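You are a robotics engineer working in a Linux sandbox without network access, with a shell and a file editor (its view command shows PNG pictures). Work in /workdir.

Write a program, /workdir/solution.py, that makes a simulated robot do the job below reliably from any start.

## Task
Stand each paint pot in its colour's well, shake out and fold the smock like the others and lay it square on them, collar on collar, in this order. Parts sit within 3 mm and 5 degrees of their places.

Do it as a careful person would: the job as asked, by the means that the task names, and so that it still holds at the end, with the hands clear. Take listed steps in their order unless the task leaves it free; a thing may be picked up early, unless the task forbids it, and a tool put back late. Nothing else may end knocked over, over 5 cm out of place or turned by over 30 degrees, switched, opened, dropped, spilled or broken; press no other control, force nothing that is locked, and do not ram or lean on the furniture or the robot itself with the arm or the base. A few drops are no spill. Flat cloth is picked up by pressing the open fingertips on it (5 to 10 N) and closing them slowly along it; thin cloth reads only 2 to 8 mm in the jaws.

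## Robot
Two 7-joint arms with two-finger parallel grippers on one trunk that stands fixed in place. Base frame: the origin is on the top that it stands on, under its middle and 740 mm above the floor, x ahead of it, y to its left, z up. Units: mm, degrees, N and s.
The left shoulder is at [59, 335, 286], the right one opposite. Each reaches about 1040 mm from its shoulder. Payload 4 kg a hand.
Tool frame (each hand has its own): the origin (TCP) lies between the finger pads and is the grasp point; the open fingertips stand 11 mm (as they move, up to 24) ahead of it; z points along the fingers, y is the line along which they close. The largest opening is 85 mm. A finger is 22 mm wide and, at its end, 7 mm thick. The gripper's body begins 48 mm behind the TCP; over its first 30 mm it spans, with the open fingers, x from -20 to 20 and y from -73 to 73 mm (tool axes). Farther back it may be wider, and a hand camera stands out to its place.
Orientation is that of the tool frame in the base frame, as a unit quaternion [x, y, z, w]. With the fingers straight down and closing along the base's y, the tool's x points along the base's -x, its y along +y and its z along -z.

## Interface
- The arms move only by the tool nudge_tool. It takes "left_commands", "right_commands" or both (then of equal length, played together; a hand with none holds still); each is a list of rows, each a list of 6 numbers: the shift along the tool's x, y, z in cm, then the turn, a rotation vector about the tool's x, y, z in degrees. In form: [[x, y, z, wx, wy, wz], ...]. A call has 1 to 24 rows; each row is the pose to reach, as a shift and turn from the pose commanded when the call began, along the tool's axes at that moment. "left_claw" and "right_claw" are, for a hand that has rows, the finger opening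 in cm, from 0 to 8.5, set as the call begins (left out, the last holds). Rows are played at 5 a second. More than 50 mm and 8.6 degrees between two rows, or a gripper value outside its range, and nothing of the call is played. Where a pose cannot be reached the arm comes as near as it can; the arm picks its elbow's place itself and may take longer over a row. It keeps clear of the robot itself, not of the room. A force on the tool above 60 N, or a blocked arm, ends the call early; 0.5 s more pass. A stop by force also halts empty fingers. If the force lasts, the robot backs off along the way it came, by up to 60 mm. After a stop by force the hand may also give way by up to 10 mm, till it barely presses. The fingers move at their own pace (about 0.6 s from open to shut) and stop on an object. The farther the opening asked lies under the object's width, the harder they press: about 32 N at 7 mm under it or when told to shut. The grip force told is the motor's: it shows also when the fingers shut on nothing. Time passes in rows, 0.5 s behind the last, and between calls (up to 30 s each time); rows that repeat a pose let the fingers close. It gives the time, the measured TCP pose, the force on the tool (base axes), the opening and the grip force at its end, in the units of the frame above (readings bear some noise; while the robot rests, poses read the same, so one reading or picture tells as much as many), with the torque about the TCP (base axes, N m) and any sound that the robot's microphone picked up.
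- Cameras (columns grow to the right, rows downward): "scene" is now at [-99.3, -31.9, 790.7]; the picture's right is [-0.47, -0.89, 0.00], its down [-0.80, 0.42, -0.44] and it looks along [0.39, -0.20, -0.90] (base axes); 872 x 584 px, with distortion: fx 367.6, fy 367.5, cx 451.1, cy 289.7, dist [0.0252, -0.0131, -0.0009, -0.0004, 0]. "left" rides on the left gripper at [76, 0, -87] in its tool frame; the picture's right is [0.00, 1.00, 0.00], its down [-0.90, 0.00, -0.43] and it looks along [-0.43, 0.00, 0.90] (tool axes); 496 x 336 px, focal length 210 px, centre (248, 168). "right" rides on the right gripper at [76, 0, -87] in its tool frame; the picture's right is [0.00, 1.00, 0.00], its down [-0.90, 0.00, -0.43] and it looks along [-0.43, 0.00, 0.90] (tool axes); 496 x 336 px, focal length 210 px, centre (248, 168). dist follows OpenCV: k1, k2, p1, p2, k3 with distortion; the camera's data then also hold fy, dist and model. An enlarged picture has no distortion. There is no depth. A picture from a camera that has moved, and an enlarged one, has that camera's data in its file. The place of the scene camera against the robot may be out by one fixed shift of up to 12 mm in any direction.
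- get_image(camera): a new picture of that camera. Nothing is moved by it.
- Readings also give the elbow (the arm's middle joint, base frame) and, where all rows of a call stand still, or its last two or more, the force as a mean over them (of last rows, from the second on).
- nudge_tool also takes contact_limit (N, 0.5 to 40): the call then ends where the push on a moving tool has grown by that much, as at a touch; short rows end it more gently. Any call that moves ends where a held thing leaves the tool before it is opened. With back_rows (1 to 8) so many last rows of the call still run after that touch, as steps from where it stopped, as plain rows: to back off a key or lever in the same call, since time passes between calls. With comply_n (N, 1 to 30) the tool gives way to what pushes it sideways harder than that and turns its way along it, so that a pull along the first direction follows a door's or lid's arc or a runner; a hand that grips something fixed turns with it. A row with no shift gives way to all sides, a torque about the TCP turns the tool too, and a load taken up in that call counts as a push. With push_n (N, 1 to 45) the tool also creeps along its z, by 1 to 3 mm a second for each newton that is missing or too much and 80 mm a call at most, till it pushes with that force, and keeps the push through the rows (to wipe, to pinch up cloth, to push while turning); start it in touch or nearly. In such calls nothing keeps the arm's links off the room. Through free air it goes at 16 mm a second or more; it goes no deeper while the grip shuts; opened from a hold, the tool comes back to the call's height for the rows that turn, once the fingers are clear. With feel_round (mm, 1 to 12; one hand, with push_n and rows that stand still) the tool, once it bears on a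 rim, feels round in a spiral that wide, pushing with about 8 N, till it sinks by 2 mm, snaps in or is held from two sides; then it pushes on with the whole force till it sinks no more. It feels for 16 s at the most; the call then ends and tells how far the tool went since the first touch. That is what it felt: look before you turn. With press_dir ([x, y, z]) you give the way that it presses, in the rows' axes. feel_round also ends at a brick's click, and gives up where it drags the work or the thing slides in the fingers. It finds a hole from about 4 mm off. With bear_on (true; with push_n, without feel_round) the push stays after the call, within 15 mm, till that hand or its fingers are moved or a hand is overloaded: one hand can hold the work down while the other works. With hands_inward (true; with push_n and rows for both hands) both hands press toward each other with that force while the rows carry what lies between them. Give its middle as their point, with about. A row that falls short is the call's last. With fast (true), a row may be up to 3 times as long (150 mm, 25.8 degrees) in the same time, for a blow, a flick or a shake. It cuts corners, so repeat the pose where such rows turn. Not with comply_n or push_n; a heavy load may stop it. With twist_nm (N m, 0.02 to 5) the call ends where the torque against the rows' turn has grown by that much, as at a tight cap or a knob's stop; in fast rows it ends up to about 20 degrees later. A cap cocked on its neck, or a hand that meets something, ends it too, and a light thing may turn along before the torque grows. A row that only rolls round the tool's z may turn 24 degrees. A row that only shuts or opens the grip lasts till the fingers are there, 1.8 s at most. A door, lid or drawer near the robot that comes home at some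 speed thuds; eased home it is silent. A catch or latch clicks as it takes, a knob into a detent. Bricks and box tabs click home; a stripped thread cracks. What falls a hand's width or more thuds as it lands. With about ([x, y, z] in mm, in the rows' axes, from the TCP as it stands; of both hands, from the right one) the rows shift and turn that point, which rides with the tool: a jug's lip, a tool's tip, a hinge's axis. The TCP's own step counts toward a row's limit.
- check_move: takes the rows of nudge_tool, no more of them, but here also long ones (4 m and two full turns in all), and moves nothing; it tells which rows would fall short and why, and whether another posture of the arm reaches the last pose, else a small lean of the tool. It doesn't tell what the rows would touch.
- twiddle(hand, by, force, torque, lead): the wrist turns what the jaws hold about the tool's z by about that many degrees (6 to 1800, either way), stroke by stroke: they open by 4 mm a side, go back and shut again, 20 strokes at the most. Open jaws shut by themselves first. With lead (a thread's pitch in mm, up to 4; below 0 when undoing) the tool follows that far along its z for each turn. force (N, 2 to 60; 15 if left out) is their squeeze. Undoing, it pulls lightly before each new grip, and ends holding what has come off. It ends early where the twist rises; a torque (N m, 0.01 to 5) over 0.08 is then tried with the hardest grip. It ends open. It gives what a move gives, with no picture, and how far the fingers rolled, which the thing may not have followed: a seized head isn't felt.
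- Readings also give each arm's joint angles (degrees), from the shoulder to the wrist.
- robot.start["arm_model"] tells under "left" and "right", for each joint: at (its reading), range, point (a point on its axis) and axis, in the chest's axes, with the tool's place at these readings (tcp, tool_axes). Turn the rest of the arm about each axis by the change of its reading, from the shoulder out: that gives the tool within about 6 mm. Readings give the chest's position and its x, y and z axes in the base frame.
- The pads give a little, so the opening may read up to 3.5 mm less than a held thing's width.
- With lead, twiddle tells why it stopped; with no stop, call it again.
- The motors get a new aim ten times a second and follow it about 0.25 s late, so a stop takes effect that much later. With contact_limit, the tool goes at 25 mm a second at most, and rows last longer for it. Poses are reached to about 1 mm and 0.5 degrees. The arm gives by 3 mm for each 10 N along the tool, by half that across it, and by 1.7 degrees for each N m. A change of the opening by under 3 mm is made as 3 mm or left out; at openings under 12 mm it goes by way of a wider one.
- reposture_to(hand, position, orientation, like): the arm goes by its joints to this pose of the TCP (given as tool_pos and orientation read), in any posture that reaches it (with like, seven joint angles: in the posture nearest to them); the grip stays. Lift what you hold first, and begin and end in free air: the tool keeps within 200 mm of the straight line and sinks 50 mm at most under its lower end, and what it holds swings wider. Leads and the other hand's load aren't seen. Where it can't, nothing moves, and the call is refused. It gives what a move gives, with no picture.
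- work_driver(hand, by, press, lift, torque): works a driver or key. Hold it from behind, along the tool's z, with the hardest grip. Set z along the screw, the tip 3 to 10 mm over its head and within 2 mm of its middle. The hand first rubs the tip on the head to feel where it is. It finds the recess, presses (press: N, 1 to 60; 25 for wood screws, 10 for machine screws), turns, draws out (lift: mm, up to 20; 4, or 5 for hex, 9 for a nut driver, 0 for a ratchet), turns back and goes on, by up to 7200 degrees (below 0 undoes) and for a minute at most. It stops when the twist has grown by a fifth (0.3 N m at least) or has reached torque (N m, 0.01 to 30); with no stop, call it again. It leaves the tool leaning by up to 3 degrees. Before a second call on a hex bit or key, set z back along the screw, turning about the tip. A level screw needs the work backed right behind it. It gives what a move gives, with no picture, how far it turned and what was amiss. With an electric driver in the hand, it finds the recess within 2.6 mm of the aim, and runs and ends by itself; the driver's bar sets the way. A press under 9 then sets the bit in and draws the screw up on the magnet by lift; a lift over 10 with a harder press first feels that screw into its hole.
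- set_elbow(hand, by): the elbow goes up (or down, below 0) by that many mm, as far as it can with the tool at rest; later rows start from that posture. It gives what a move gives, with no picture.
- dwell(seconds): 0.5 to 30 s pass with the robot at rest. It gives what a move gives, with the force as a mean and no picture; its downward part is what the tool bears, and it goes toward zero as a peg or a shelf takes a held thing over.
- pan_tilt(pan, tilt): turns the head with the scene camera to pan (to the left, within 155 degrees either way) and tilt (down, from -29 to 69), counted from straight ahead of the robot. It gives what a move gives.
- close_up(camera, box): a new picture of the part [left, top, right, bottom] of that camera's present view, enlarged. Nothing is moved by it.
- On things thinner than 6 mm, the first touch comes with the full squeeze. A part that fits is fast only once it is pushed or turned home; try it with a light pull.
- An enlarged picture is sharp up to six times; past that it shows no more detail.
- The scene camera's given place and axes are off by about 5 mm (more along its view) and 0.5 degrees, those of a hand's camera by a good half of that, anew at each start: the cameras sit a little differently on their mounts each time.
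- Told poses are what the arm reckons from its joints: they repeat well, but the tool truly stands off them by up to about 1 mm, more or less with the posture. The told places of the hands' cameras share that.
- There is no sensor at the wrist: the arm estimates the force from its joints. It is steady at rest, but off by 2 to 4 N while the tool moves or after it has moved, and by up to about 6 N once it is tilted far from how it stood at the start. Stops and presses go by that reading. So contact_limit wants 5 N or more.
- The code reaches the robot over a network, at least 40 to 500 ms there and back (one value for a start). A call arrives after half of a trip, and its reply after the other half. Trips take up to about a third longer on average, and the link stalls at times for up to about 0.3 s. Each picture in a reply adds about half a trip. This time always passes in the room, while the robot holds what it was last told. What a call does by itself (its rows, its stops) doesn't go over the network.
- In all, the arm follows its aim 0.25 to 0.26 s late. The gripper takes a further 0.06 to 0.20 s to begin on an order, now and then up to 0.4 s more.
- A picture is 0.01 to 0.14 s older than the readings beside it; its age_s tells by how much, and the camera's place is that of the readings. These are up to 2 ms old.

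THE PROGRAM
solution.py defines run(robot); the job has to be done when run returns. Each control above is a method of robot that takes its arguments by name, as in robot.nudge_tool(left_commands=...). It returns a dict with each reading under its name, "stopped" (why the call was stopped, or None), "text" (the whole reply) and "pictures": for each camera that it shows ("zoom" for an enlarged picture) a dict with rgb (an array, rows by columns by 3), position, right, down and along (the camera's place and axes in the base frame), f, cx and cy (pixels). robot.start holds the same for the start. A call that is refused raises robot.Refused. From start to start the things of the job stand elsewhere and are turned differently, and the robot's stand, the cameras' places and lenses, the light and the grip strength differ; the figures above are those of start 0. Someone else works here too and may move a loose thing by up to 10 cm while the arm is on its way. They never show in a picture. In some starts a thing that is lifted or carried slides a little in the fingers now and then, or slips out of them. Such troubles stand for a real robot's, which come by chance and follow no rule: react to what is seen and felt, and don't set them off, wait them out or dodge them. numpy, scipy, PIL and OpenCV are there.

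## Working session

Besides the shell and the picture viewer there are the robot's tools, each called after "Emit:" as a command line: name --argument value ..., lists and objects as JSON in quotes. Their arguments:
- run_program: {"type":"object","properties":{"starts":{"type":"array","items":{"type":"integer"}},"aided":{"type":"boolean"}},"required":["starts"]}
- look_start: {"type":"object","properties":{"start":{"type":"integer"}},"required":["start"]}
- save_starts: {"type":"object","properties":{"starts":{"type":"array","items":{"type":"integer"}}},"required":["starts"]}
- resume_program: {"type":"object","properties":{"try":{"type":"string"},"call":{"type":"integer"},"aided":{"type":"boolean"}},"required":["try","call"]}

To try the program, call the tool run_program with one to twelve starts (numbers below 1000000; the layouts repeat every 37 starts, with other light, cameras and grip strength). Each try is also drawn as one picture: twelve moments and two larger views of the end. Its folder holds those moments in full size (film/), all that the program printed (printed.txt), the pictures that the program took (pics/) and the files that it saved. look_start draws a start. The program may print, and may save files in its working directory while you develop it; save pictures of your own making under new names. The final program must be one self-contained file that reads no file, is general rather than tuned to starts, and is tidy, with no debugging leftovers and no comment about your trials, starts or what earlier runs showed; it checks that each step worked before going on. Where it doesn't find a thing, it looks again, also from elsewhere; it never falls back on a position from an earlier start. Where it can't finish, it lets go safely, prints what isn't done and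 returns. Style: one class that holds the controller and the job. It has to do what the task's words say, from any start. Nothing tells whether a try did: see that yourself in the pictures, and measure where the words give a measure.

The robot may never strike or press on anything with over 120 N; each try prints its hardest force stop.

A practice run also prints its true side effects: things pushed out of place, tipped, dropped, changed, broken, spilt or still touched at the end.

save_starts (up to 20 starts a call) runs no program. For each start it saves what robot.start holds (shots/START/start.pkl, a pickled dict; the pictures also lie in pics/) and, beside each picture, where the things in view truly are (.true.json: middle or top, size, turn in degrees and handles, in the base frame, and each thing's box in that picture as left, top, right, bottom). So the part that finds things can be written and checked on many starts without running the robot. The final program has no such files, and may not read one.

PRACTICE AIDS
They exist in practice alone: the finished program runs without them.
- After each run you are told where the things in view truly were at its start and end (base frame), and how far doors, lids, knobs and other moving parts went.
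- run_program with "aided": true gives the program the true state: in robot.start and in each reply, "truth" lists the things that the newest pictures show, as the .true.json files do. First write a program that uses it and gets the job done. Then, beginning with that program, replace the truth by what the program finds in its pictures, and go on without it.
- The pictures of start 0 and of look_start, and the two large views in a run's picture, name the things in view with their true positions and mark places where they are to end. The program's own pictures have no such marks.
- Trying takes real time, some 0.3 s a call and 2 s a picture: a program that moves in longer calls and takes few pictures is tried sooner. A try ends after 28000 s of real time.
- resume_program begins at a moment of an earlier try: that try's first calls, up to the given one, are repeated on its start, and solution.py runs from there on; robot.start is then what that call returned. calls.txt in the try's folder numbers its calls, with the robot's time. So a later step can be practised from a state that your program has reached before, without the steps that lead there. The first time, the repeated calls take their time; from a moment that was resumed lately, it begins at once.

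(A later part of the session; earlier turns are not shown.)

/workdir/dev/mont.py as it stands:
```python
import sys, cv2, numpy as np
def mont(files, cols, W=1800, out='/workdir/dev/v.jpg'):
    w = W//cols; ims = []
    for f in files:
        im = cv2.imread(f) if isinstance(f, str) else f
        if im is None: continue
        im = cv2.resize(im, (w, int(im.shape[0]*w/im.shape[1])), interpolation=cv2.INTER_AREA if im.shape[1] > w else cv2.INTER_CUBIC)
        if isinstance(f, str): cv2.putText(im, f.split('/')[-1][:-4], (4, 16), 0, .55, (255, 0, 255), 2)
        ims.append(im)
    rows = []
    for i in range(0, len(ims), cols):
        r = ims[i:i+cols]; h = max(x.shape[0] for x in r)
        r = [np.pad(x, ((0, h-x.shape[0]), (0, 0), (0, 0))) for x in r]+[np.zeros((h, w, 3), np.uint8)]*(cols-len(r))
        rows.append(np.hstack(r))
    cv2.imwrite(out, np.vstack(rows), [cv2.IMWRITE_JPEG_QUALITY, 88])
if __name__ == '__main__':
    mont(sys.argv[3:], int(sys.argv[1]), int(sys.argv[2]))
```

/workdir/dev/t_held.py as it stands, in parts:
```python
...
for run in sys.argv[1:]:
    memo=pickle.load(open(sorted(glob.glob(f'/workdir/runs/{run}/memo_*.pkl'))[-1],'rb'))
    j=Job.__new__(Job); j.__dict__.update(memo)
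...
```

```bash
cd /workdir && cat > dev/k.py <<'EOF'
import sys,glob,pickle,cv2
from mont import mont
ims=[]
for pat in sys.argv[3:]:
    for f in sorted(glob.glob('/workdir/runs/'+pat+'.pkl')):
        p=pickle.load(open(f,'rb'))
        if 'rgb' not in p: continue
        im=p['rgb'][...,::-1].copy()
        if im.shape[1]==872: im=im[20:356,250:746].copy()
        cv2.putText(im,f.split('_start')[1][:-4],(4,22),0,.7*im.shape[1]/496,(255,0,255),2); ims.append(im)
mont(ims,int(sys.argv[1]),int(sys.argv[2]))
EOF
python dev/k.py 5 2000 028_start1/* 028_start34/* 028_start22/* 028_start20/* 028_start9/*; for s in 1 20 9; do n=$(ls runs/028_start$s/memo* | head -1 | grep -o '[0-9]*.pkl' | cut -d. -f1); sed -n "/^\[$((n+6))\]/,\$p" runs/028_start$s/log.txt | cut -c1-170 | grep -v get_image | head -$((s==1?60:40)); echo; done
```

```text
[147] nudge_tool  real=5.9/195 t=203.6  push_n=7
      R n=5 [  27.7 -785.    12.1 -150.2    0.1    0. ] w=45.2 F=[-0.8, 0.4, 1.6] q=[-60, 53, 55, 105, -55, 53, -8]
[148] nudge_tool  real=12.3/207 t=206.5  right_claw=0.0 push_n=7
      R n=2 [  28.7 -786.     5.9 -150.2    0.1   -0.1] w=2.9 F=[-0.6, 1.4, 6.1] q=[-61, 53, 55, 106, -55, 53, -8]
[149] nudge_tool  real=25.4/232 t=212.1  
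      R n=24 [ 324.5 -624.2  617.9  -48.    16.9  -18.9] w=2.3 F=[0.0, 0.8, -0.6] q=[-1, 3, 54, 46, -5, 108, 4]
[150] nudge_tool  real=20.4/253 t=216.7  
      R n=16 [488.2 -26.  603.  -30.5  24.3  17.4] w=2.3 F=[0.0, 1.0, -1.1] q=[45, 16, 20, 34, -10, 100, -62]
[151] nudge_tool  real=27.2/280 t=222.1  
      R n=19 [ 425.8 -541.7  197.4  -90.2    0.1    0.1] w=2.3 F=[-0.3, 1.4, -0.1] q=[0, 24, 43, 99, -18, 64, -42]
[152] nudge_tool  real=14.5/294 t=225.6  left_claw=8.5
      L n=13 [ 435.8 -142.   282.3  -90.2    0.1   -4.8] w=85.3 F=[-0.2, 1.3, 0.8] q=[36, 44, -37, 49, 22, 89, 28]
[154] nudge_tool  real=13.1/309 t=229.0  left_claw=4.5
      L n=9 [ 515.4 -233.4   25.4  -90.1   -0.    -8.3] w=45.2 F=[0.8, 1.6, 1.4] q=[40, 70, -31, 39, 26, 69, 32]
[155] nudge_tool  real=7.2/317 t=230.7  push_n=7
      L n=5 [ 514.9 -234.4   15.8  -90.1   -0.2   -8.1] w=45.2 F=[0.7, 0.9, 1.1] q=[40, 71, -31, 39, 26, 68, 32]
[156] nudge_tool  real=16.6/333 t=234.0  left_claw=0.0 push_n=7
      L n=2 [ 516.  -236.8    6.8  -90.1    0.1   -8.4] w=2.1 F=[-0.8, 1.8, 6.9] q=[40, 72, -31, 39, 26, 67, 32]
[157] nudge_tool  real=11.6/345 t=236.2  
      L n=4 [ 515.6 -236.   145.3  -89.9    6.3   -7.7] w=2.1 F=[-0.4, -0.4, 0.5] q=[43, 60, -29, 38, 26, 76, 29]
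      R n=4 [ 425.6 -542.4  197.2  -90.2    0.2    0.2] w=2.3 F=[0.2, 1.2, 0.1] q=[0, 24, 43, 99, -18, 64, -42]
[158] nudge_tool  real=15.0/360 t=239.2  
      L n=11 [ 631.5 -168.3  420.8  -74.    25.7  -22.1] w=2.1 F=[0.0, 0.0, -0.4] q=[33, 42, -29, 32, 25, 74, 25]
      R n=11 [ 629.5 -522.1  420.3  -74.2   11.2   -3.9] w=2.3 F=[-0.4, 0.1, -0.6] q=[-6, 36, 39, 35, -26, 102, -46]
[159] nudge_tool  real=18.4/378 t=242.9 stopped in row 13 (left hand): the force on the tool changed by as much as was asked; the commanded pose now lies on the row's lin
      L n=16 [ 630.9 -106.6  418.7  -74.2   22.3  -17.4] w=2.1 F=[-0.2, -2.9, -0.7] q=[29, 41, -29, 33, 23, 81, 30]
      R n=16 [ 629.6 -584.9  419.6  -73.5   15.    -6.8] w=2.3 F=[-0.6, 3.3, -0.8] q=[-11, 35, 38, 38, -26, 95, -39]
   SHORT {'left': array([630.9, -75.1, 420. , -73.9,   0. ,   0. ]), 'right': array([ 628.6, -615.1,  420. ,  -73.9,    0. ,    0. ])}
[160] nudge_tool  real=4.1/382 t=243.8  
      L n=1 [ 631.1 -110.1  420.1  -73.8   23.2  -18. ] w=2.1 F=[0.0, -1.1, -0.7] q=[29, 40, -29, 34, 23, 79, 28]
      R n=1 [ 628.7 -580.9  420.6  -74.3   15.    -6.7] w=2.3 F=[-0.3, 2.6, 0.1] q=[-10, 35, 38, 39, -25, 95, -40]
[161] nudge_tool  real=19.7/402 t=247.9  fast=True
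      L n=11 [ 631.2 -110.3  420.5  -73.8   23.2  -18. ] w=2.1 F=[0.0, -1.8, -0.1] q=[29, 40, -27, 34, 21, 79, 29]
      R n=11 [ 627.9 -580.6  420.3  -74.2   14.8   -6.7] w=2.3 F=[0.4, 3.5, -0.9] q=[-12, 34, 33, 39, -22, 95, -42]
NOTE span 468.29567894221043
[163] nudge_tool  real=24.2/429 t=253.4  
      L n=22 [ 218.2 -108.8   12.4  -73.6    0.5   -0.3] w=2.1 F=[0.4, -1.2, 2.4] q=[56, 44, -22, 102, 26, 39, -20]
      R n=22 [ 212.3 -569.4   16.1  -74.2   -0.1   -0.2] w=2.3 F=[-0.9, 2.5, 0.8] q=[-43, 30, 20, 137, -33, 17, 17]
[164] nudge_tool  real=7.6/436 t=254.9  left_claw=3.0 right_claw=3.0
      L n=2 [ 218.2 -108.9   11.4  -73.6    0.1   -0.1] w=29.9 F=[-0.1, -0.1, 1.1] q=[55, 45, -23, 101, 26, 39, -19]
      R n=2 [ 212.4 -569.5   16.2  -74.2   -0.1   -0.2] w=30.4 F=[-0.8, 1.2, 0.3] q=[-43, 30, 19, 137, -33, 17, 17]
[165] nudge_tool  real=5.2/441 t=256.2  
      L n=3 [ 217.9 -108.1  121.8  -73.6    0.3   -0.1] w=29.9 F=[1.2, -0.2, 0.5] q=[52, 34, -28, 96, 20, 54, -14]
      R n=3 [ 212.7 -570.4  125.8  -74.2   -0.    -0.3] w=30.4 F=[-1.5, 0.4, -1.1] q=[-25, 12, 38, 130, -11, 41, -3]
[166] nudge_tool  real=2.9/444 t=259.9  left_claw=8.5
      L n=15 [478.6 378.2 330.6   6.8   0.2   0. ] w=85.3 F=[0.6, 1.0, 0.7] q=[-6, 15, 2, 80, 0, 85, 0]
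[167] nudge_tool  real=2.6/447 t=263.0  right_claw=8.5
      R n=12 [ 302.2 -344.8  454.4   -0.2   -2.9   -0.3] w=85.3 F=[-0.9, -0.1, -0.8] q=[8, -6, 9, 81, 2, 108, 1]
[169] nudge_tool  real=1.7/450 t=264.9  right_claw=8.5
      R n=4 [ 204.1 -375.8  462.4   -0.1   -9.2    0.5] w=85.3 F=[-0.6, 2.1, -0.3] q=[9, -14, 15, 86, 4, 117, 6]
[171] nudge_tool  real=1.9/452 t=267.3  right_claw=8.5
      R n=7 [ 473.2 -405.5  329.   -10.3   -0.6   -0.1] w=85.3 F=[-1.3, 1.3, 0.8] q=[4, 15, 20, 81, -5, 85, 5]

[150] nudge_tool  real=8.5/210 t=211.2  push_n=7
      R n=5 [-110.  -573.9   22.1 -172.4   -0.6    0.1] w=45.1 F=[-0.5, -0.3, 2.2] q=[-109, 29, 20, 134, -28, 20, -19]
[151] nudge_tool  real=31.1/241 t=216.6  right_claw=0.0 push_n=7
      R n=2 [-111.2 -574.     8.  -172.5   -0.5   -0. ] w=3.2 F=[-1.8, -0.9, 6.0] q=[-112, 32, 17, 135, -30, 16, -16]
[152] nudge_tool  real=32.5/274 t=222.8  
      R n=24 [ 279.  -639.8  618.6  -54.6   13.9  -19.3] w=2.7 F=[0.5, 0.8, 0.7] q=[-42, 2, 15, 44, -2, 110, 1]
[153] nudge_tool  real=24.3/298 t=228.0  
      R n=19 [385.2 123.8 596.3 -29.8  19.7  27.4] w=2.7 F=[-1.7, -0.6, 0.3] q=[38, 19, -35, 37, 18, 93, -91]
[154] nudge_tool  real=21.9/320 t=232.6  
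      R n=19 [ 322.2 -394.7  199.2  -89.8   -0.2   -0. ] w=2.4 F=[0.6, 0.1, 1.3] q=[-13, 1, 1, 122, 0, 57, -76]
[155] set_elbow  real=7.7/327 t=234.4  hand=left by=250
      L n=0 [478.7 359.5 331.1   4.1  -0.    0.3] w=85.3 F=[0.6, -2.3, 0.8] q=[24, 16, 39, 82, -10, 86, 10]
[156] nudge_tool  real=14.0/341 t=237.6  left_claw=8.5
      L n=13 [334.1   6.6 283.2 -89.9   0.2  -5. ] w=85.3 F=[1.3, -0.8, -1.2] q=[54, 13, 8, 92, -6, 72, 46]
[158] nudge_tool  real=11.8/354 t=240.2  left_claw=3.0 right_claw=3.0
      L n=2 [334.    6.4 283.2 -89.9   0.1  -5.1] w=30.5 F=[1.4, -1.2, -0.6] q=[54, 13, 8, 92, -6, 72, 46]
      R n=2 [ 323.  -393.9  199.   -90.3   -0.2    0. ] w=29.7 F=[0.5, -0.6, 1.7] q=[-13, 1, 1, 122, 0, 56, -76]
[159] nudge_tool  real=1.3/356 t=241.4  
      L n=3 [334.4   6.9 393.5 -89.9   0.2  -5.1] w=30.5 F=[0.0, 0.2, 0.8] q=[53, 12, 8, 73, -5, 91, 44]
      R n=3 [ 322.3 -393.9  309.6  -90.2    0.2   -0. ] w=29.7 F=[-1.1, 0.5, -1.4] q=[-12, -5, 1, 107, 0, 79, -76]
[160] nudge_tool  real=2.7/358 t=244.6  left_claw=8.5
      L n=13 [479.3 359.6 328.6   4.4  -0.3  -0.1] w=84.8 F=[1.2, -0.5, 1.5] q=[23, 16, 38, 81, -10, 86, 10]
[161] nudge_tool  real=2.9/361 t=247.8  right_claw=8.5
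      R n=9 [ -21.9 -471.4  460.8  -89.7    0.2    9.2] w=84.8 F=[-0.2, 0.3, 0.3] q=[-65, -16, 30, 86, 10, 118, 8]
[163] set_elbow  real=1.3/364 t=249.7  hand=right by=250
      R n=0 [ -21.7 -471.4  460.8  -89.7    0.1    9.2] w=85.3 F=[-0.2, 0.6, 0.2] q=[-90, -13, 16, 85, 6, 116, 17]
[164] nudge_tool  real=1.9/366 t=251.6  right_claw=8.5
      R n=12 [  61.2 -427.4  460.2  -56.1   -3.6    5.5] w=85.3 F=[-0.6, -0.8, -0.6] q=[-105, -23, -10, 90, 0, 118, 40]
   SHORT {'right': array([ 198.7, -350.1,  462.3,    0. ,   -9. ,   -0. ])}
[166] nudge_tool  real=3.3/369 t=254.8  right_claw=8.5
      R n=11 [ 480.2 -330.8  331.     0.1    0.3    0.1] w=85.3 F=[-2.0, -0.9, -1.5] q=[-136, -32, -97, 79, -33, 95, 34]

[137] nudge_tool  real=2.8/201 t=228.6  right_claw=8.5
      R n=7 [ 110.6 -448.3  463.   -90.2   -0.4    8.7] w=85.2 F=[2.0, 0.9, -0.1] q=[-48, -18, 14, 88, 0, 117, -29]
[139] nudge_tool  real=8.0/211 t=233.8  right_claw=4.5
      R n=13 [  24.2 -566.4   24.  -135.6    5.6    6. ] w=45.2 F=[1.8, 2.7, 1.8] q=[-83, 30, 28, 138, -37, 29, 8]
[140] nudge_tool  real=8.5/219 t=235.7  push_n=7
      R n=5 [  25.2 -565.2   14.6 -135.6    5.6    6. ] w=45.2 F=[1.5, 0.7, 3.0] q=[-85, 31, 26, 138, -40, 26, 10]
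[141] nudge_tool  real=24.1/243 t=239.6  right_claw=0.0 push_n=7
      R n=2 [  25.8 -564.4    6.1 -136.     5.8    5.8] w=2.8 F=[-0.3, -0.6, 6.1] q=[-87, 33, 24, 139, -42, 24, 12]
[142] nudge_tool  real=32.3/275 t=245.7  
      R n=24 [ 365.  -555.2  618.1  -36.6   19.6  -14.3] w=2.8 F=[-0.3, 1.8, 0.7] q=[-21, 2, 17, 45, -1, 109, 1]
[143] nudge_tool  real=23.5/299 t=251.0  
      R n=18 [484.  175.6 599.9 -29.5  28.1  33.7] w=2.8 F=[1.0, -0.2, 1.2] q=[43, 24, -16, 35, 10, 79, -83]
[144] nudge_tool  real=22.4/321 t=255.9  
      R n=19 [ 425.7 -343.   198.7  -89.9    0.    -0.2] w=2.4 F=[0.0, 2.7, 0.3] q=[2, 13, 5, 108, -1, 59, -86]
[145] nudge_tool  real=17.1/339 t=259.8  left_claw=8.5
      L n=15 [438.3  58.4 282.  -89.6  -0.2  -4.6] w=85.2 F=[-0.3, 0.8, 1.1] q=[36, 20, 4, 82, -6, 76, 59]
[147] nudge_tool  real=12.9/354 t=263.4  left_claw=4.5
      L n=9 [502.1 -24.9  26.6 -89.7   0.1  -0.6] w=45.2 F=[-0.5, 0.4, 0.0] q=[41, 50, 4, 80, -4, 51, 54]
[148] nudge_tool  real=7.5/362 t=265.2  push_n=7
      L n=5 [501.  -24.6  12.7 -89.7   0.1  -0.4] w=45.2 F=[-0.3, 0.9, -0.1] q=[40, 51, 4, 80, -4, 49, 54]
[149] nudge_tool  real=8.1/370 t=267.2  left_claw=0.0 push_n=7
      L n=2 [501.4 -24.6   6.  -89.7   0.1  -0.4] w=0.0 F=[-0.5, 1.7, 0.4] q=[40, 51, 4, 80, -4, 48, 54]
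[150] nudge_tool  real=12.7/383 t=269.6  left_claw=3.0 right_claw=3.0
      L n=2 [501.5 -24.6   6.1 -89.7   0.1  -0.4] w=30.0 F=[-0.6, 1.8, 0.4] q=[40, 51, 4, 80, -4, 48, 54]
      R n=2 [ 425.8 -341.9  198.3  -89.9    0.    -0. ] w=30.4 F=[-0.9, 1.9, 1.1] q=[2, 13, 5, 108, -1, 59, -86]
[151] nudge_tool  real=6.4/389 t=271.2  
      L n=3 [501.4 -24.6 116.3 -89.7   0.1  -0.6] w=30.0 F=[-0.8, 1.2, -0.7] q=[40, 43, 3, 75, -3, 62, 53]
      R n=3 [ 425.5 -342.6  308.6  -89.8   -0.1    0.1] w=30.4 F=[0.8, 2.5, 1.7] q=[2, 8, 6, 93, -1, 79, -87]
[152] nudge_tool  real=3.4/393 t=275.3  left_claw=8.5
      L n=16 [452.6 478.9 332.4  21.   -0.1   0.3] w=85.2 F=[1.3, -0.4, 0.6] q=[8, 16, 39, 81, -10, 86, 10]
[153] nudge_tool  real=4.5/397 t=278.9  right_claw=8.5
      R n=9 [ 108.  -406.6  453.1  -89.8    0.1    8.4] w=85.2 F=[2.4, 1.6, -0.1] q=[-32, -25, 15, 93, 0, 117, -44]
   SHORT {'right': array([  89.8, -410.3,  462.3,  -89.8,   -0. ,    9. ])}
[155] set_elbow  real=1.1/399 t=280.7  hand=right by=250
      R n=0 [ 108.  -406.6  453.   -89.8    0.1    8.4] w=85.2 F=[2.6, 1.6, 0.0] q=[-32, -25, 15, 93, 0, 117, -44]
[156] nudge_tool  real=3.1/402 t=284.4  right_claw=8.5
      R n=13 [ 340.7 -248.1  454.     0.6   -3.2    1.6] w=85.2 F=[-1.2, 0.6, 1.5] q=[-4, 1, -18, 74, -2, 108, -14]
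[158] nudge_tool  real=1.8/405 t=286.9  right_claw=8.5
      R n=5 [ 480.1 -328.8  329.6   -0.2   -0.3    0.2] w=85.2 F=[-0.7, 0.6, 0.3] q=[-9, 16, -12, 80, 3, 85, -3]
```

View /workdir/dev/v.jpg

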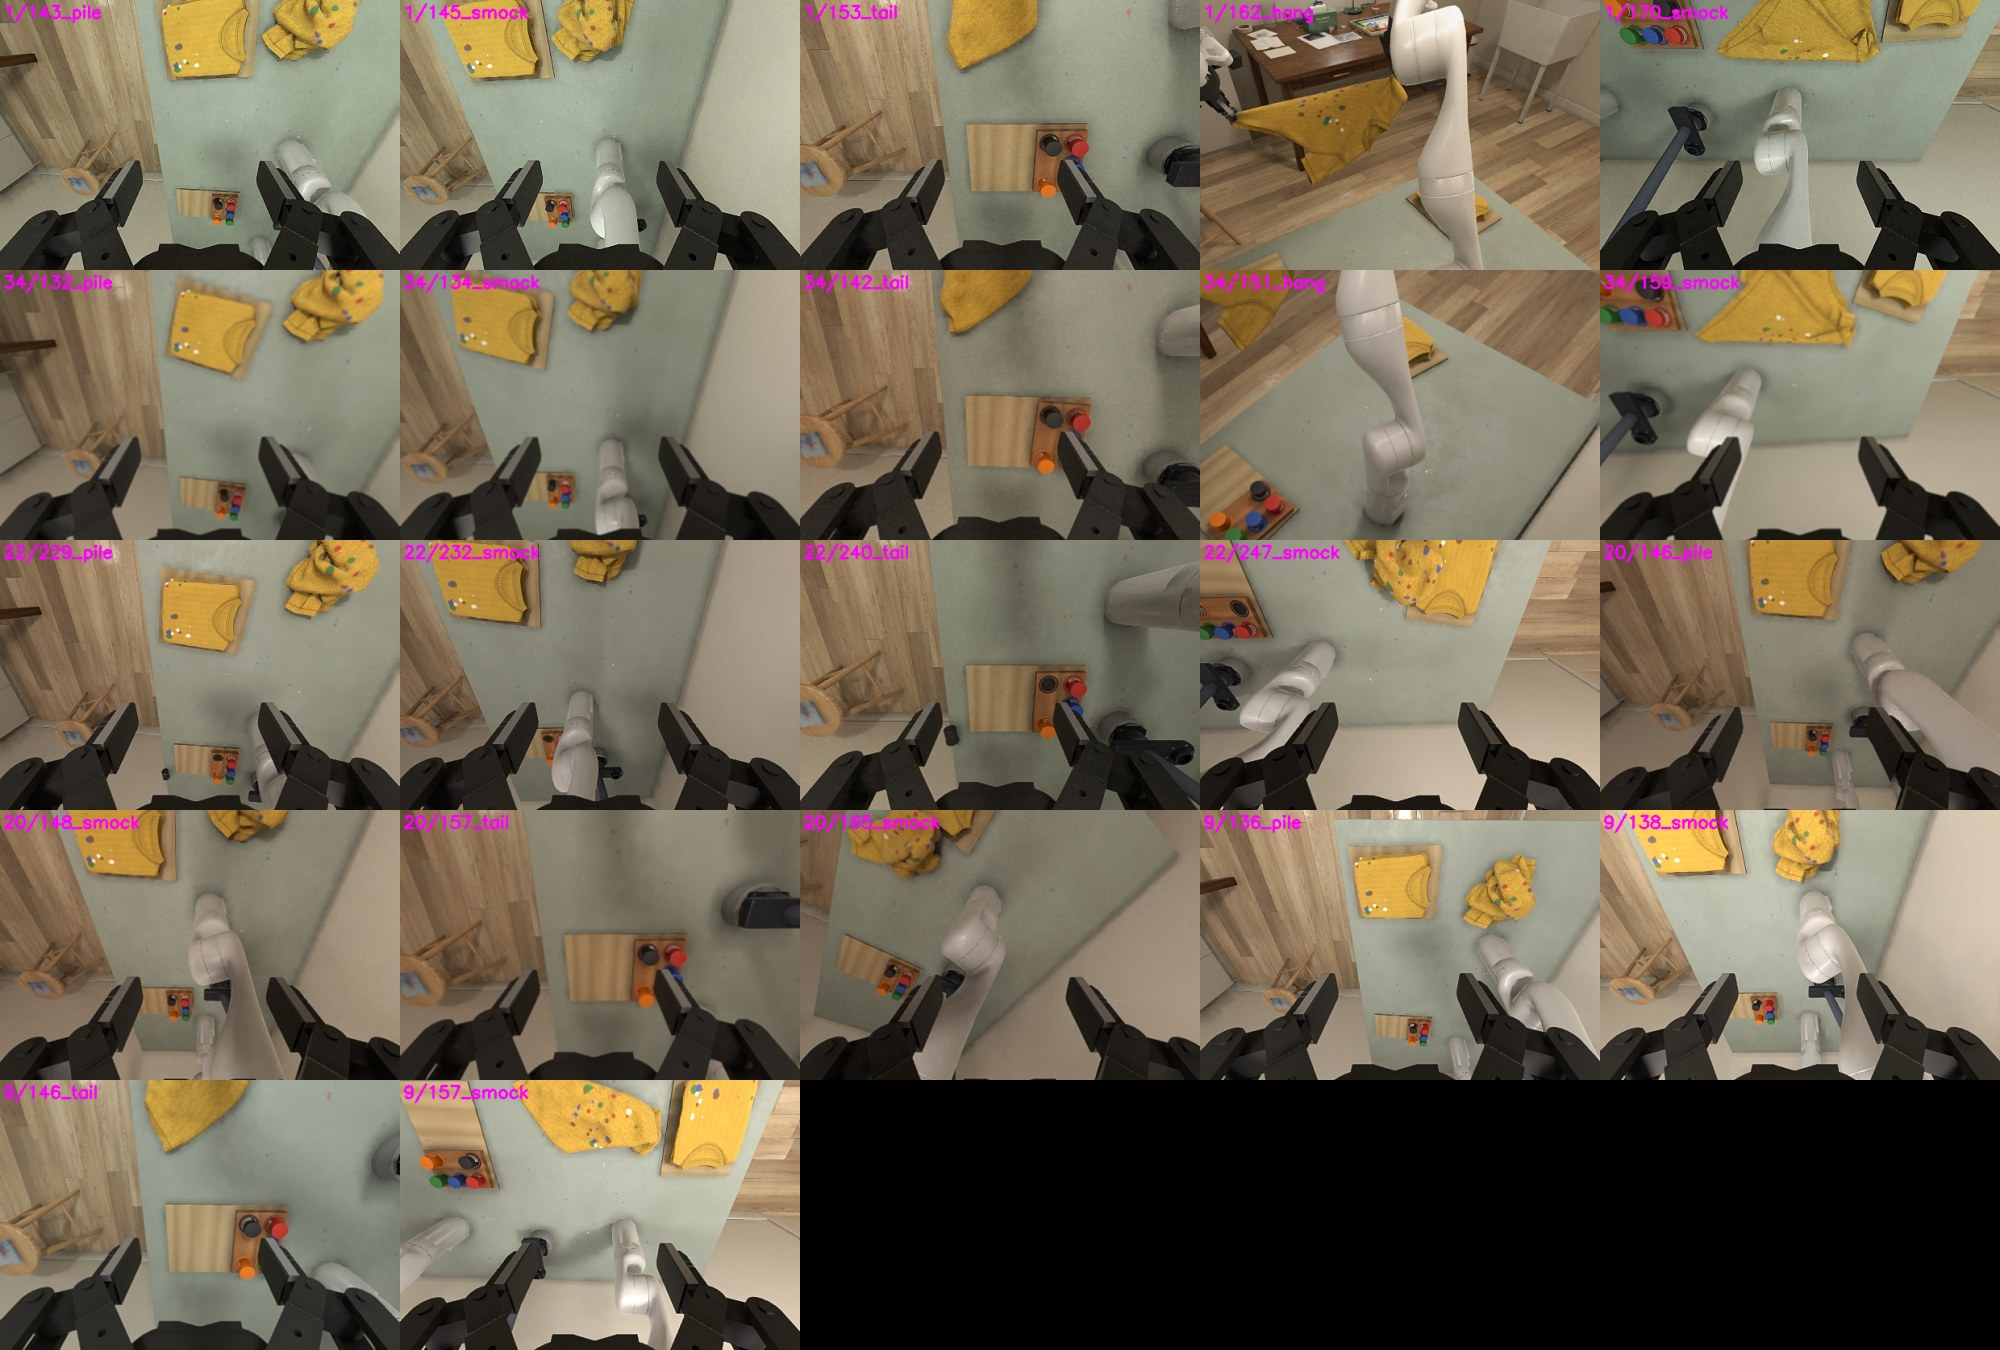

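```bash
cd /workdir && grep "NOTE \(pot\|route\|held\|seat\|rim\)\|REFUSED\|stopped in.*left the\|SHORT" runs/028_start22/log.txt | cut -c1-200 | grep -v "SHORT.*2[0-9]\.[0-9] *,.*0\. *, *-*0\. *\])" | head -60; grep -c . runs/028_start22/log.txt
```

```text
NOTE pot orange [279.1 -96.   54.8] 0.78 [275.1 -92.4  18.9 184.9] 0.35
NOTE route orange 0.15947031729864988 right [array([279.1, -96. ,  36. ,  45. ,   0. ,   0. ]), array([216.2, -25.1,  44.5,  60. ,   0. ,   0. ]), 38, True]
NOTE held orange [ 0.5 -1.4] 0.75
NOTE seat orange [-0.2  0.8  0.1  0.  -0.   0.3]
NOTE seated orange [-2.9 -0.4 -3. ] 0.65
NOTE pot green [ 346.3 -154.2   54.8] 0.75 [ 349.7 -151.2   18.3  105. ] 0.3
NOTE route green 0.9689530647837349 right [array([ 346.3, -154.2,   36. ,   30. ,    0. ,    0. ]), array([156.2, -24.9,  44.5,  45. ,   0. ,   0. ]), 38, True]
NOTE held green [0.4 0. ] 0.57
NOTE seat green [-0.1 -0.7  0.   0.2  0.1  0.1]
NOTE seated green [-1.7  1.2 -0.2] 0.72
NOTE pot red [350.9  70.1  24. ] 0.58 [349.   62.6  17.2  84.2] 0.83
NOTE route red 12.45570837024647 right [array([349.6,  67.6,  11.9,  84.2,  -3.5, -34.8]), array([360.2, 170.6,  27.6,  60. ,  27.5,  47.6]), 38, False]
   SHORT {'right': array([360.2, 170.6,  21.6,  60. ,  27.5,  47.6])}
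NOTE pot red [356.3 168.3  45. ] 0.92 [359.1 172.9  13.3 105. ] 0.35
NOTE route red 3.434474273552079 right [array([355.2, 166.5,  27.2,  60. ,  -5. ,  -8.7]), array([ 155.3, -142.9,   44.7,   60. ,   -5. ,   -8.7]), 38, True]
NOTE held red [ 1.4 -0.9] 0.82
   SHORT {'right': array([ 153.6, -143.5,   39.6,   60. ,   -5. ,   -8.7])}
NOTE seat red [ 1.5  1.1  6.5 -0.4 -0.1 -0.2]
NOTE seated red [-0.8 -1.5 -0.5] 0.73
NOTE pot blue [ 461.7 -110.4   66.2] 0.53 [ 462.5 -114.    19.1    6.6] 0.79
NOTE route blue 12.231730606198864 right [array([ 467.6, -113.4,   11.9,    6.6,  -34.8,   -4. ]), array([360.3, 170.9,  27.6,  60. ,  27.5,  47.6]), 38, False]
   SHORT {'right': array([360.3, 170.9,  21.6,  60. ,  27.5,  47.6])}
NOTE pot blue [356.  167.8  45.5] 0.83 [362.2 171.2  -9.2 289.3] 0.37
NOTE route blue 0.23371218948883077 right [array([356. , 167.8,  27. ,  60. ,   0. ,   0. ]), array([156.2, -83.1,  44.5,  75. ,   0. ,   0. ]), 38, True]
NOTE held blue [ 1.8 -1.4] 0.45
   SHORT {'right': array([154.9, -82.5,  38.5,  75. ,   0. ,   0. ])}
NOTE seat blue [-0.3  0.   1.7 -0.2  0.1 -0.1]
NOTE seated blue [-1.2  0.1 -1. ] 0.83
NOTE pot black [460.6 -18.9  49.2] 0.47 [463.7 -22.4  17.8   1.5] 0.88
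NOTE route black 12.590769642663114 right [array([468.9, -22.2,  11.9,   1.5, -35. ,  -0.9]), array([360. , 171.1,  27.6,  60. ,  27.5,  47.6]), 38, False]
[141] nudge_tool  real=1.0/185 t=185.3 stopped in row 4 (right hand): the held thing left the tool; the commanded pose is now the measured one 
   SHORT {'right': array([468.9, -22.2, 105. ,   1.5, -35. ,  -0.9])}
NOTE pot black [471.3  14.2  19.5] 0.54 [470.5  20.6  17.9  96.4] 0.95
NOTE route black 13.117021653364814 right [array([469.9,  25.7,  11.9,  96.4,   3.9, -34.8]), array([360. , 171.1,  27.6,  60. ,  27.5,  47.6]), 38, False]
   SHORT {'right': array([467.1,  51.3,  48.7,  96.4,   3.9, -34.8])}
   SHORT {'right': array([469.9,  25.7,  31.9,  96.4,   3.9, -34.8])}
   SHORT {'right': array([450.8,  49.6, 141.9,  83.2,   3.6, -25.6])}
NOTE pot black [471.4  14.2  20.5] 0.53 [470.5  20.4  18.1  96.4] 0.94
NOTE route black 13.117421420159417 right [array([470. ,  25.5,  11.9,  96.4,   3.9, -34.8]), array([360. , 171.1,  27.6,  60. ,  27.5,  47.6]), 38, False]
   SHORT {'right': array([467.1,  51.1,  48.7,  96.4,   3.9, -34.8])}
   SHORT {'right': array([470. ,  25.5,  31.9,  96.4,   3.9, -34.8])}
   SHORT {'right': array([450.5,  49.2, 140.4,  83. ,   3.9, -25.5])}
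NOTE pot black [467.1  17.   45.5] 0.44 [470.7  20.5  17.9  96.4] 0.95
NOTE route black 13.11748191569094 right [array([470.1,  25.6,  11.9,  96.4,   3.9, -34.8]), array([360. , 171.1,  27.6,  60. ,  27.5,  47.6]), 38, False]
   SHORT {'right': array([467.2,  51.2,  48.7,  96.4,   3.9, -34.8])}
   SHORT {'right': array([470.1,  25.6,  31.9,  96.4,   3.9, -34.8])}
   SHORT {'right': array([450.6,  49.1, 140.2,  82.3,   3.6, -25.2])}
NOTE pot black [471.4  14.5  20. ] 0.53 [470.7  20.5  18.1  96.6] 0.95
NOTE route black 13.12235647811442 right [array([470.1,  25.6,  11.9,  96.6,   4. , -34.8]), array([360. , 171.1,  27.6,  60. ,  27.5,  47.6]), 38, False]
   SHORT {'right': array([467.1,  51.2,  48.7,  96.6,   4. , -34.8])}
   SHORT {'right': array([470.1,  25.6,  31.9,  96.6,   4. , -34.8])}
   SHORT {'right': array([450.5,  50.1, 141.4,  83.2,   4. , -25.7])}
NOTE pot black [471.6  14.3  19. ] 0.53 [470.7  20.3  18.1  96.6] 0.95
NOTE route black 13.122714987106155 right [array([470.1,  25.4,  11.9,  96.6,   4. , -34.8]), array([360. , 171.1,  27.6,  60. ,  27.5,  47.6]), 38, False]
   SHORT {'right': array([467.2,  51.1,  48.7,  96.6,   4. , -34.8])}
   SHORT {'right': array([470.1,  25.4,  31.9,  96.6,   4. , -34.8])}
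   SHORT {'right': array([449.8,  50.2, 140.5,  83.5,   4.4, -25.7])}
NOTE pot black [471.6  14.2  19.2] 0.54 [470.8  20.3  17.9  96.4] 0.95
NOTE route black 13.118100032745264 right [array([470.2,  25.4,  11.9,  96.4,   3.9, -34.8]), array([360. , 171.1,  27.6,  60. ,  27.5,  47.6]), 38, False]
   SHORT {'right': array([467.4,  51.1,  48.7,  96.4,   3.9, -34.8])}
536
```

```bash
cd /workdir && sed -n '/^\[138\]/,/^\[156\]/p' runs/028_start22/log.txt | cut -c1-260
```

```text
[138] nudge_tool  real=1.4/182 t=180.6  right_claw=5.0
      R n=10 [494.4 -20.5  48.8   1.7 -34.9  -1. ] w=49.9 F=[0.4, 1.6, 1.6] q=[30, 72, 13, 36, -25, 106, -20]
[139] nudge_tool  real=0.7/183 t=182.0  
      R n=4 [468.4 -23.2  11.2   1.2 -35.   -0.8] w=49.9 F=[0.1, 0.9, 2.4] q=[32, 70, 13, 47, -25, 97, -18]
[140] nudge_tool  real=1.1/184 t=183.8  right_claw=2.9
      R n=2 [468.4 -23.2  12.3   1.2 -35.   -0.7] w=37.7 F=[0.3, 2.1, 2.9] q=[32, 70, 13, 47, -25, 97, -18]
[141] nudge_tool  real=1.0/185 t=185.3 stopped in row 4 (right hand): the held thing left the tool; the commanded pose is now the measured one 
      R n=4 [469.1 -21.7 105.    1.6 -35.   -1.2] w=28.9 F=[-0.4, 2.6, 1.4] q=[32, 64, 14, 44, -25, 106, -20]
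   SHORT {'right': array([468.9, -22.2, 105. ,   1.5, -35. ,  -0.9])}
[142] nudge_tool  real=0.6/186 t=186.7  right_claw=5.0
      R n=2 [469.1 -21.7 104.7   1.6 -35.   -1.2] w=49.9 F=[-0.5, 1.5, 1.3] q=[32, 64, 14, 44, -25, 106, -20]
[143] nudge_tool  real=0.7/186 t=187.8  
      R n=3 [492.1 -20.5 138.5   1.9 -33.2   0. ] w=49.9 F=[-0.5, 1.1, 0.6] q=[30, 64, 14, 36, -26, 112, -22]
[144] nudge_tool  real=2.1/189 t=190.9  right_claw=8.5
      R n=12 [ 442.7 -503.2  330.4  -24.2   -0.    -0.1] w=85.3 F=[-0.3, -0.9, -0.8] q=[1, 16, 34, 82, -9, 86, 9]
[145] get_image scene real=1.3/190
[146] nudge_tool  real=2.9/193 t=194.7  right_claw=8.5
      R n=14 [410.6 -23.7  97.6  41.2   3.6   3.1] w=85.3 F=[-1.9, -1.0, 2.1] q=[44, 30, 5, 104, -4, 41, 3]
[147] get_image right real=0.5/194
[148] close_up right real=0.5/194
NOTE pot black [471.3  14.2  19.5] 0.54 [470.5  20.6  17.9  96.4] 0.95
NOTE route black 13.117021653364814 right [array([469.9,  25.7,  11.9,  96.4,   3.9, -34.8]), array([360. , 171.1,  27.6,  60. ,  27.5,  47.6]), 38, False]
[149] nudge_tool  real=2.3/197 t=197.6  right_claw=5.0
      R n=12 [453.2  32.6 105.4  82.7   3.7 -25.2] w=50.4 F=[-1.9, -1.9, 1.3] q=[55, 54, 4, 60, 15, 85, 26]
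   SHORT {'right': array([467.1,  51.3,  48.7,  96.4,   3.9, -34.8])}
[150] nudge_tool  real=0.7/198 t=198.4  
      R n=5 [453.2  32.3 105.9  83.2   3.6 -25.6] w=50.4 F=[-1.7, -1.0, 1.3] q=[55, 54, 4, 60, 15, 85, 27]
   SHORT {'right': array([469.9,  25.7,  31.9,  96.4,   3.9, -34.8])}
[151] nudge_tool  real=0.6/198 t=199.3  right_claw=5.0
      R n=2 [453.2  32.3 105.7  83.2   3.6 -25.6] w=50.4 F=[-1.7, -1.0, 1.3] q=[55, 54, 4, 60, 15, 85, 27]
[152] nudge_tool  real=0.6/199 t=200.1  
      R n=3 [453.2  32.4 105.8  83.3   3.6 -25.4] w=50.4 F=[-1.7, -1.0, 1.3] q=[55, 54, 4, 60, 15, 85, 27]
   SHORT {'right': array([450.8,  49.6, 141.9,  83.2,   3.6, -25.6])}
[153] nudge_tool  real=2.9/202 t=204.6  right_claw=8.5
      R n=16 [ 441.7 -501.1  330.9  -24.2    0.2   -0. ] w=85.3 F=[-0.8, 0.6, 0.4] q=[3, 16, 38, 82, -10, 85, 10]
[154] get_image scene real=1.7/203
[155] nudge_tool  real=2.2/206 t=209.0  right_claw=8.5
      R n=13 [411.3 -26.6  98.1  40.8   3.9   3.4] w=85.3 F=[-0.7, 1.1, 0.1] q=[47, 30, 9, 105, -7, 41, 6]
[156] get_image right real=0.4/206
```

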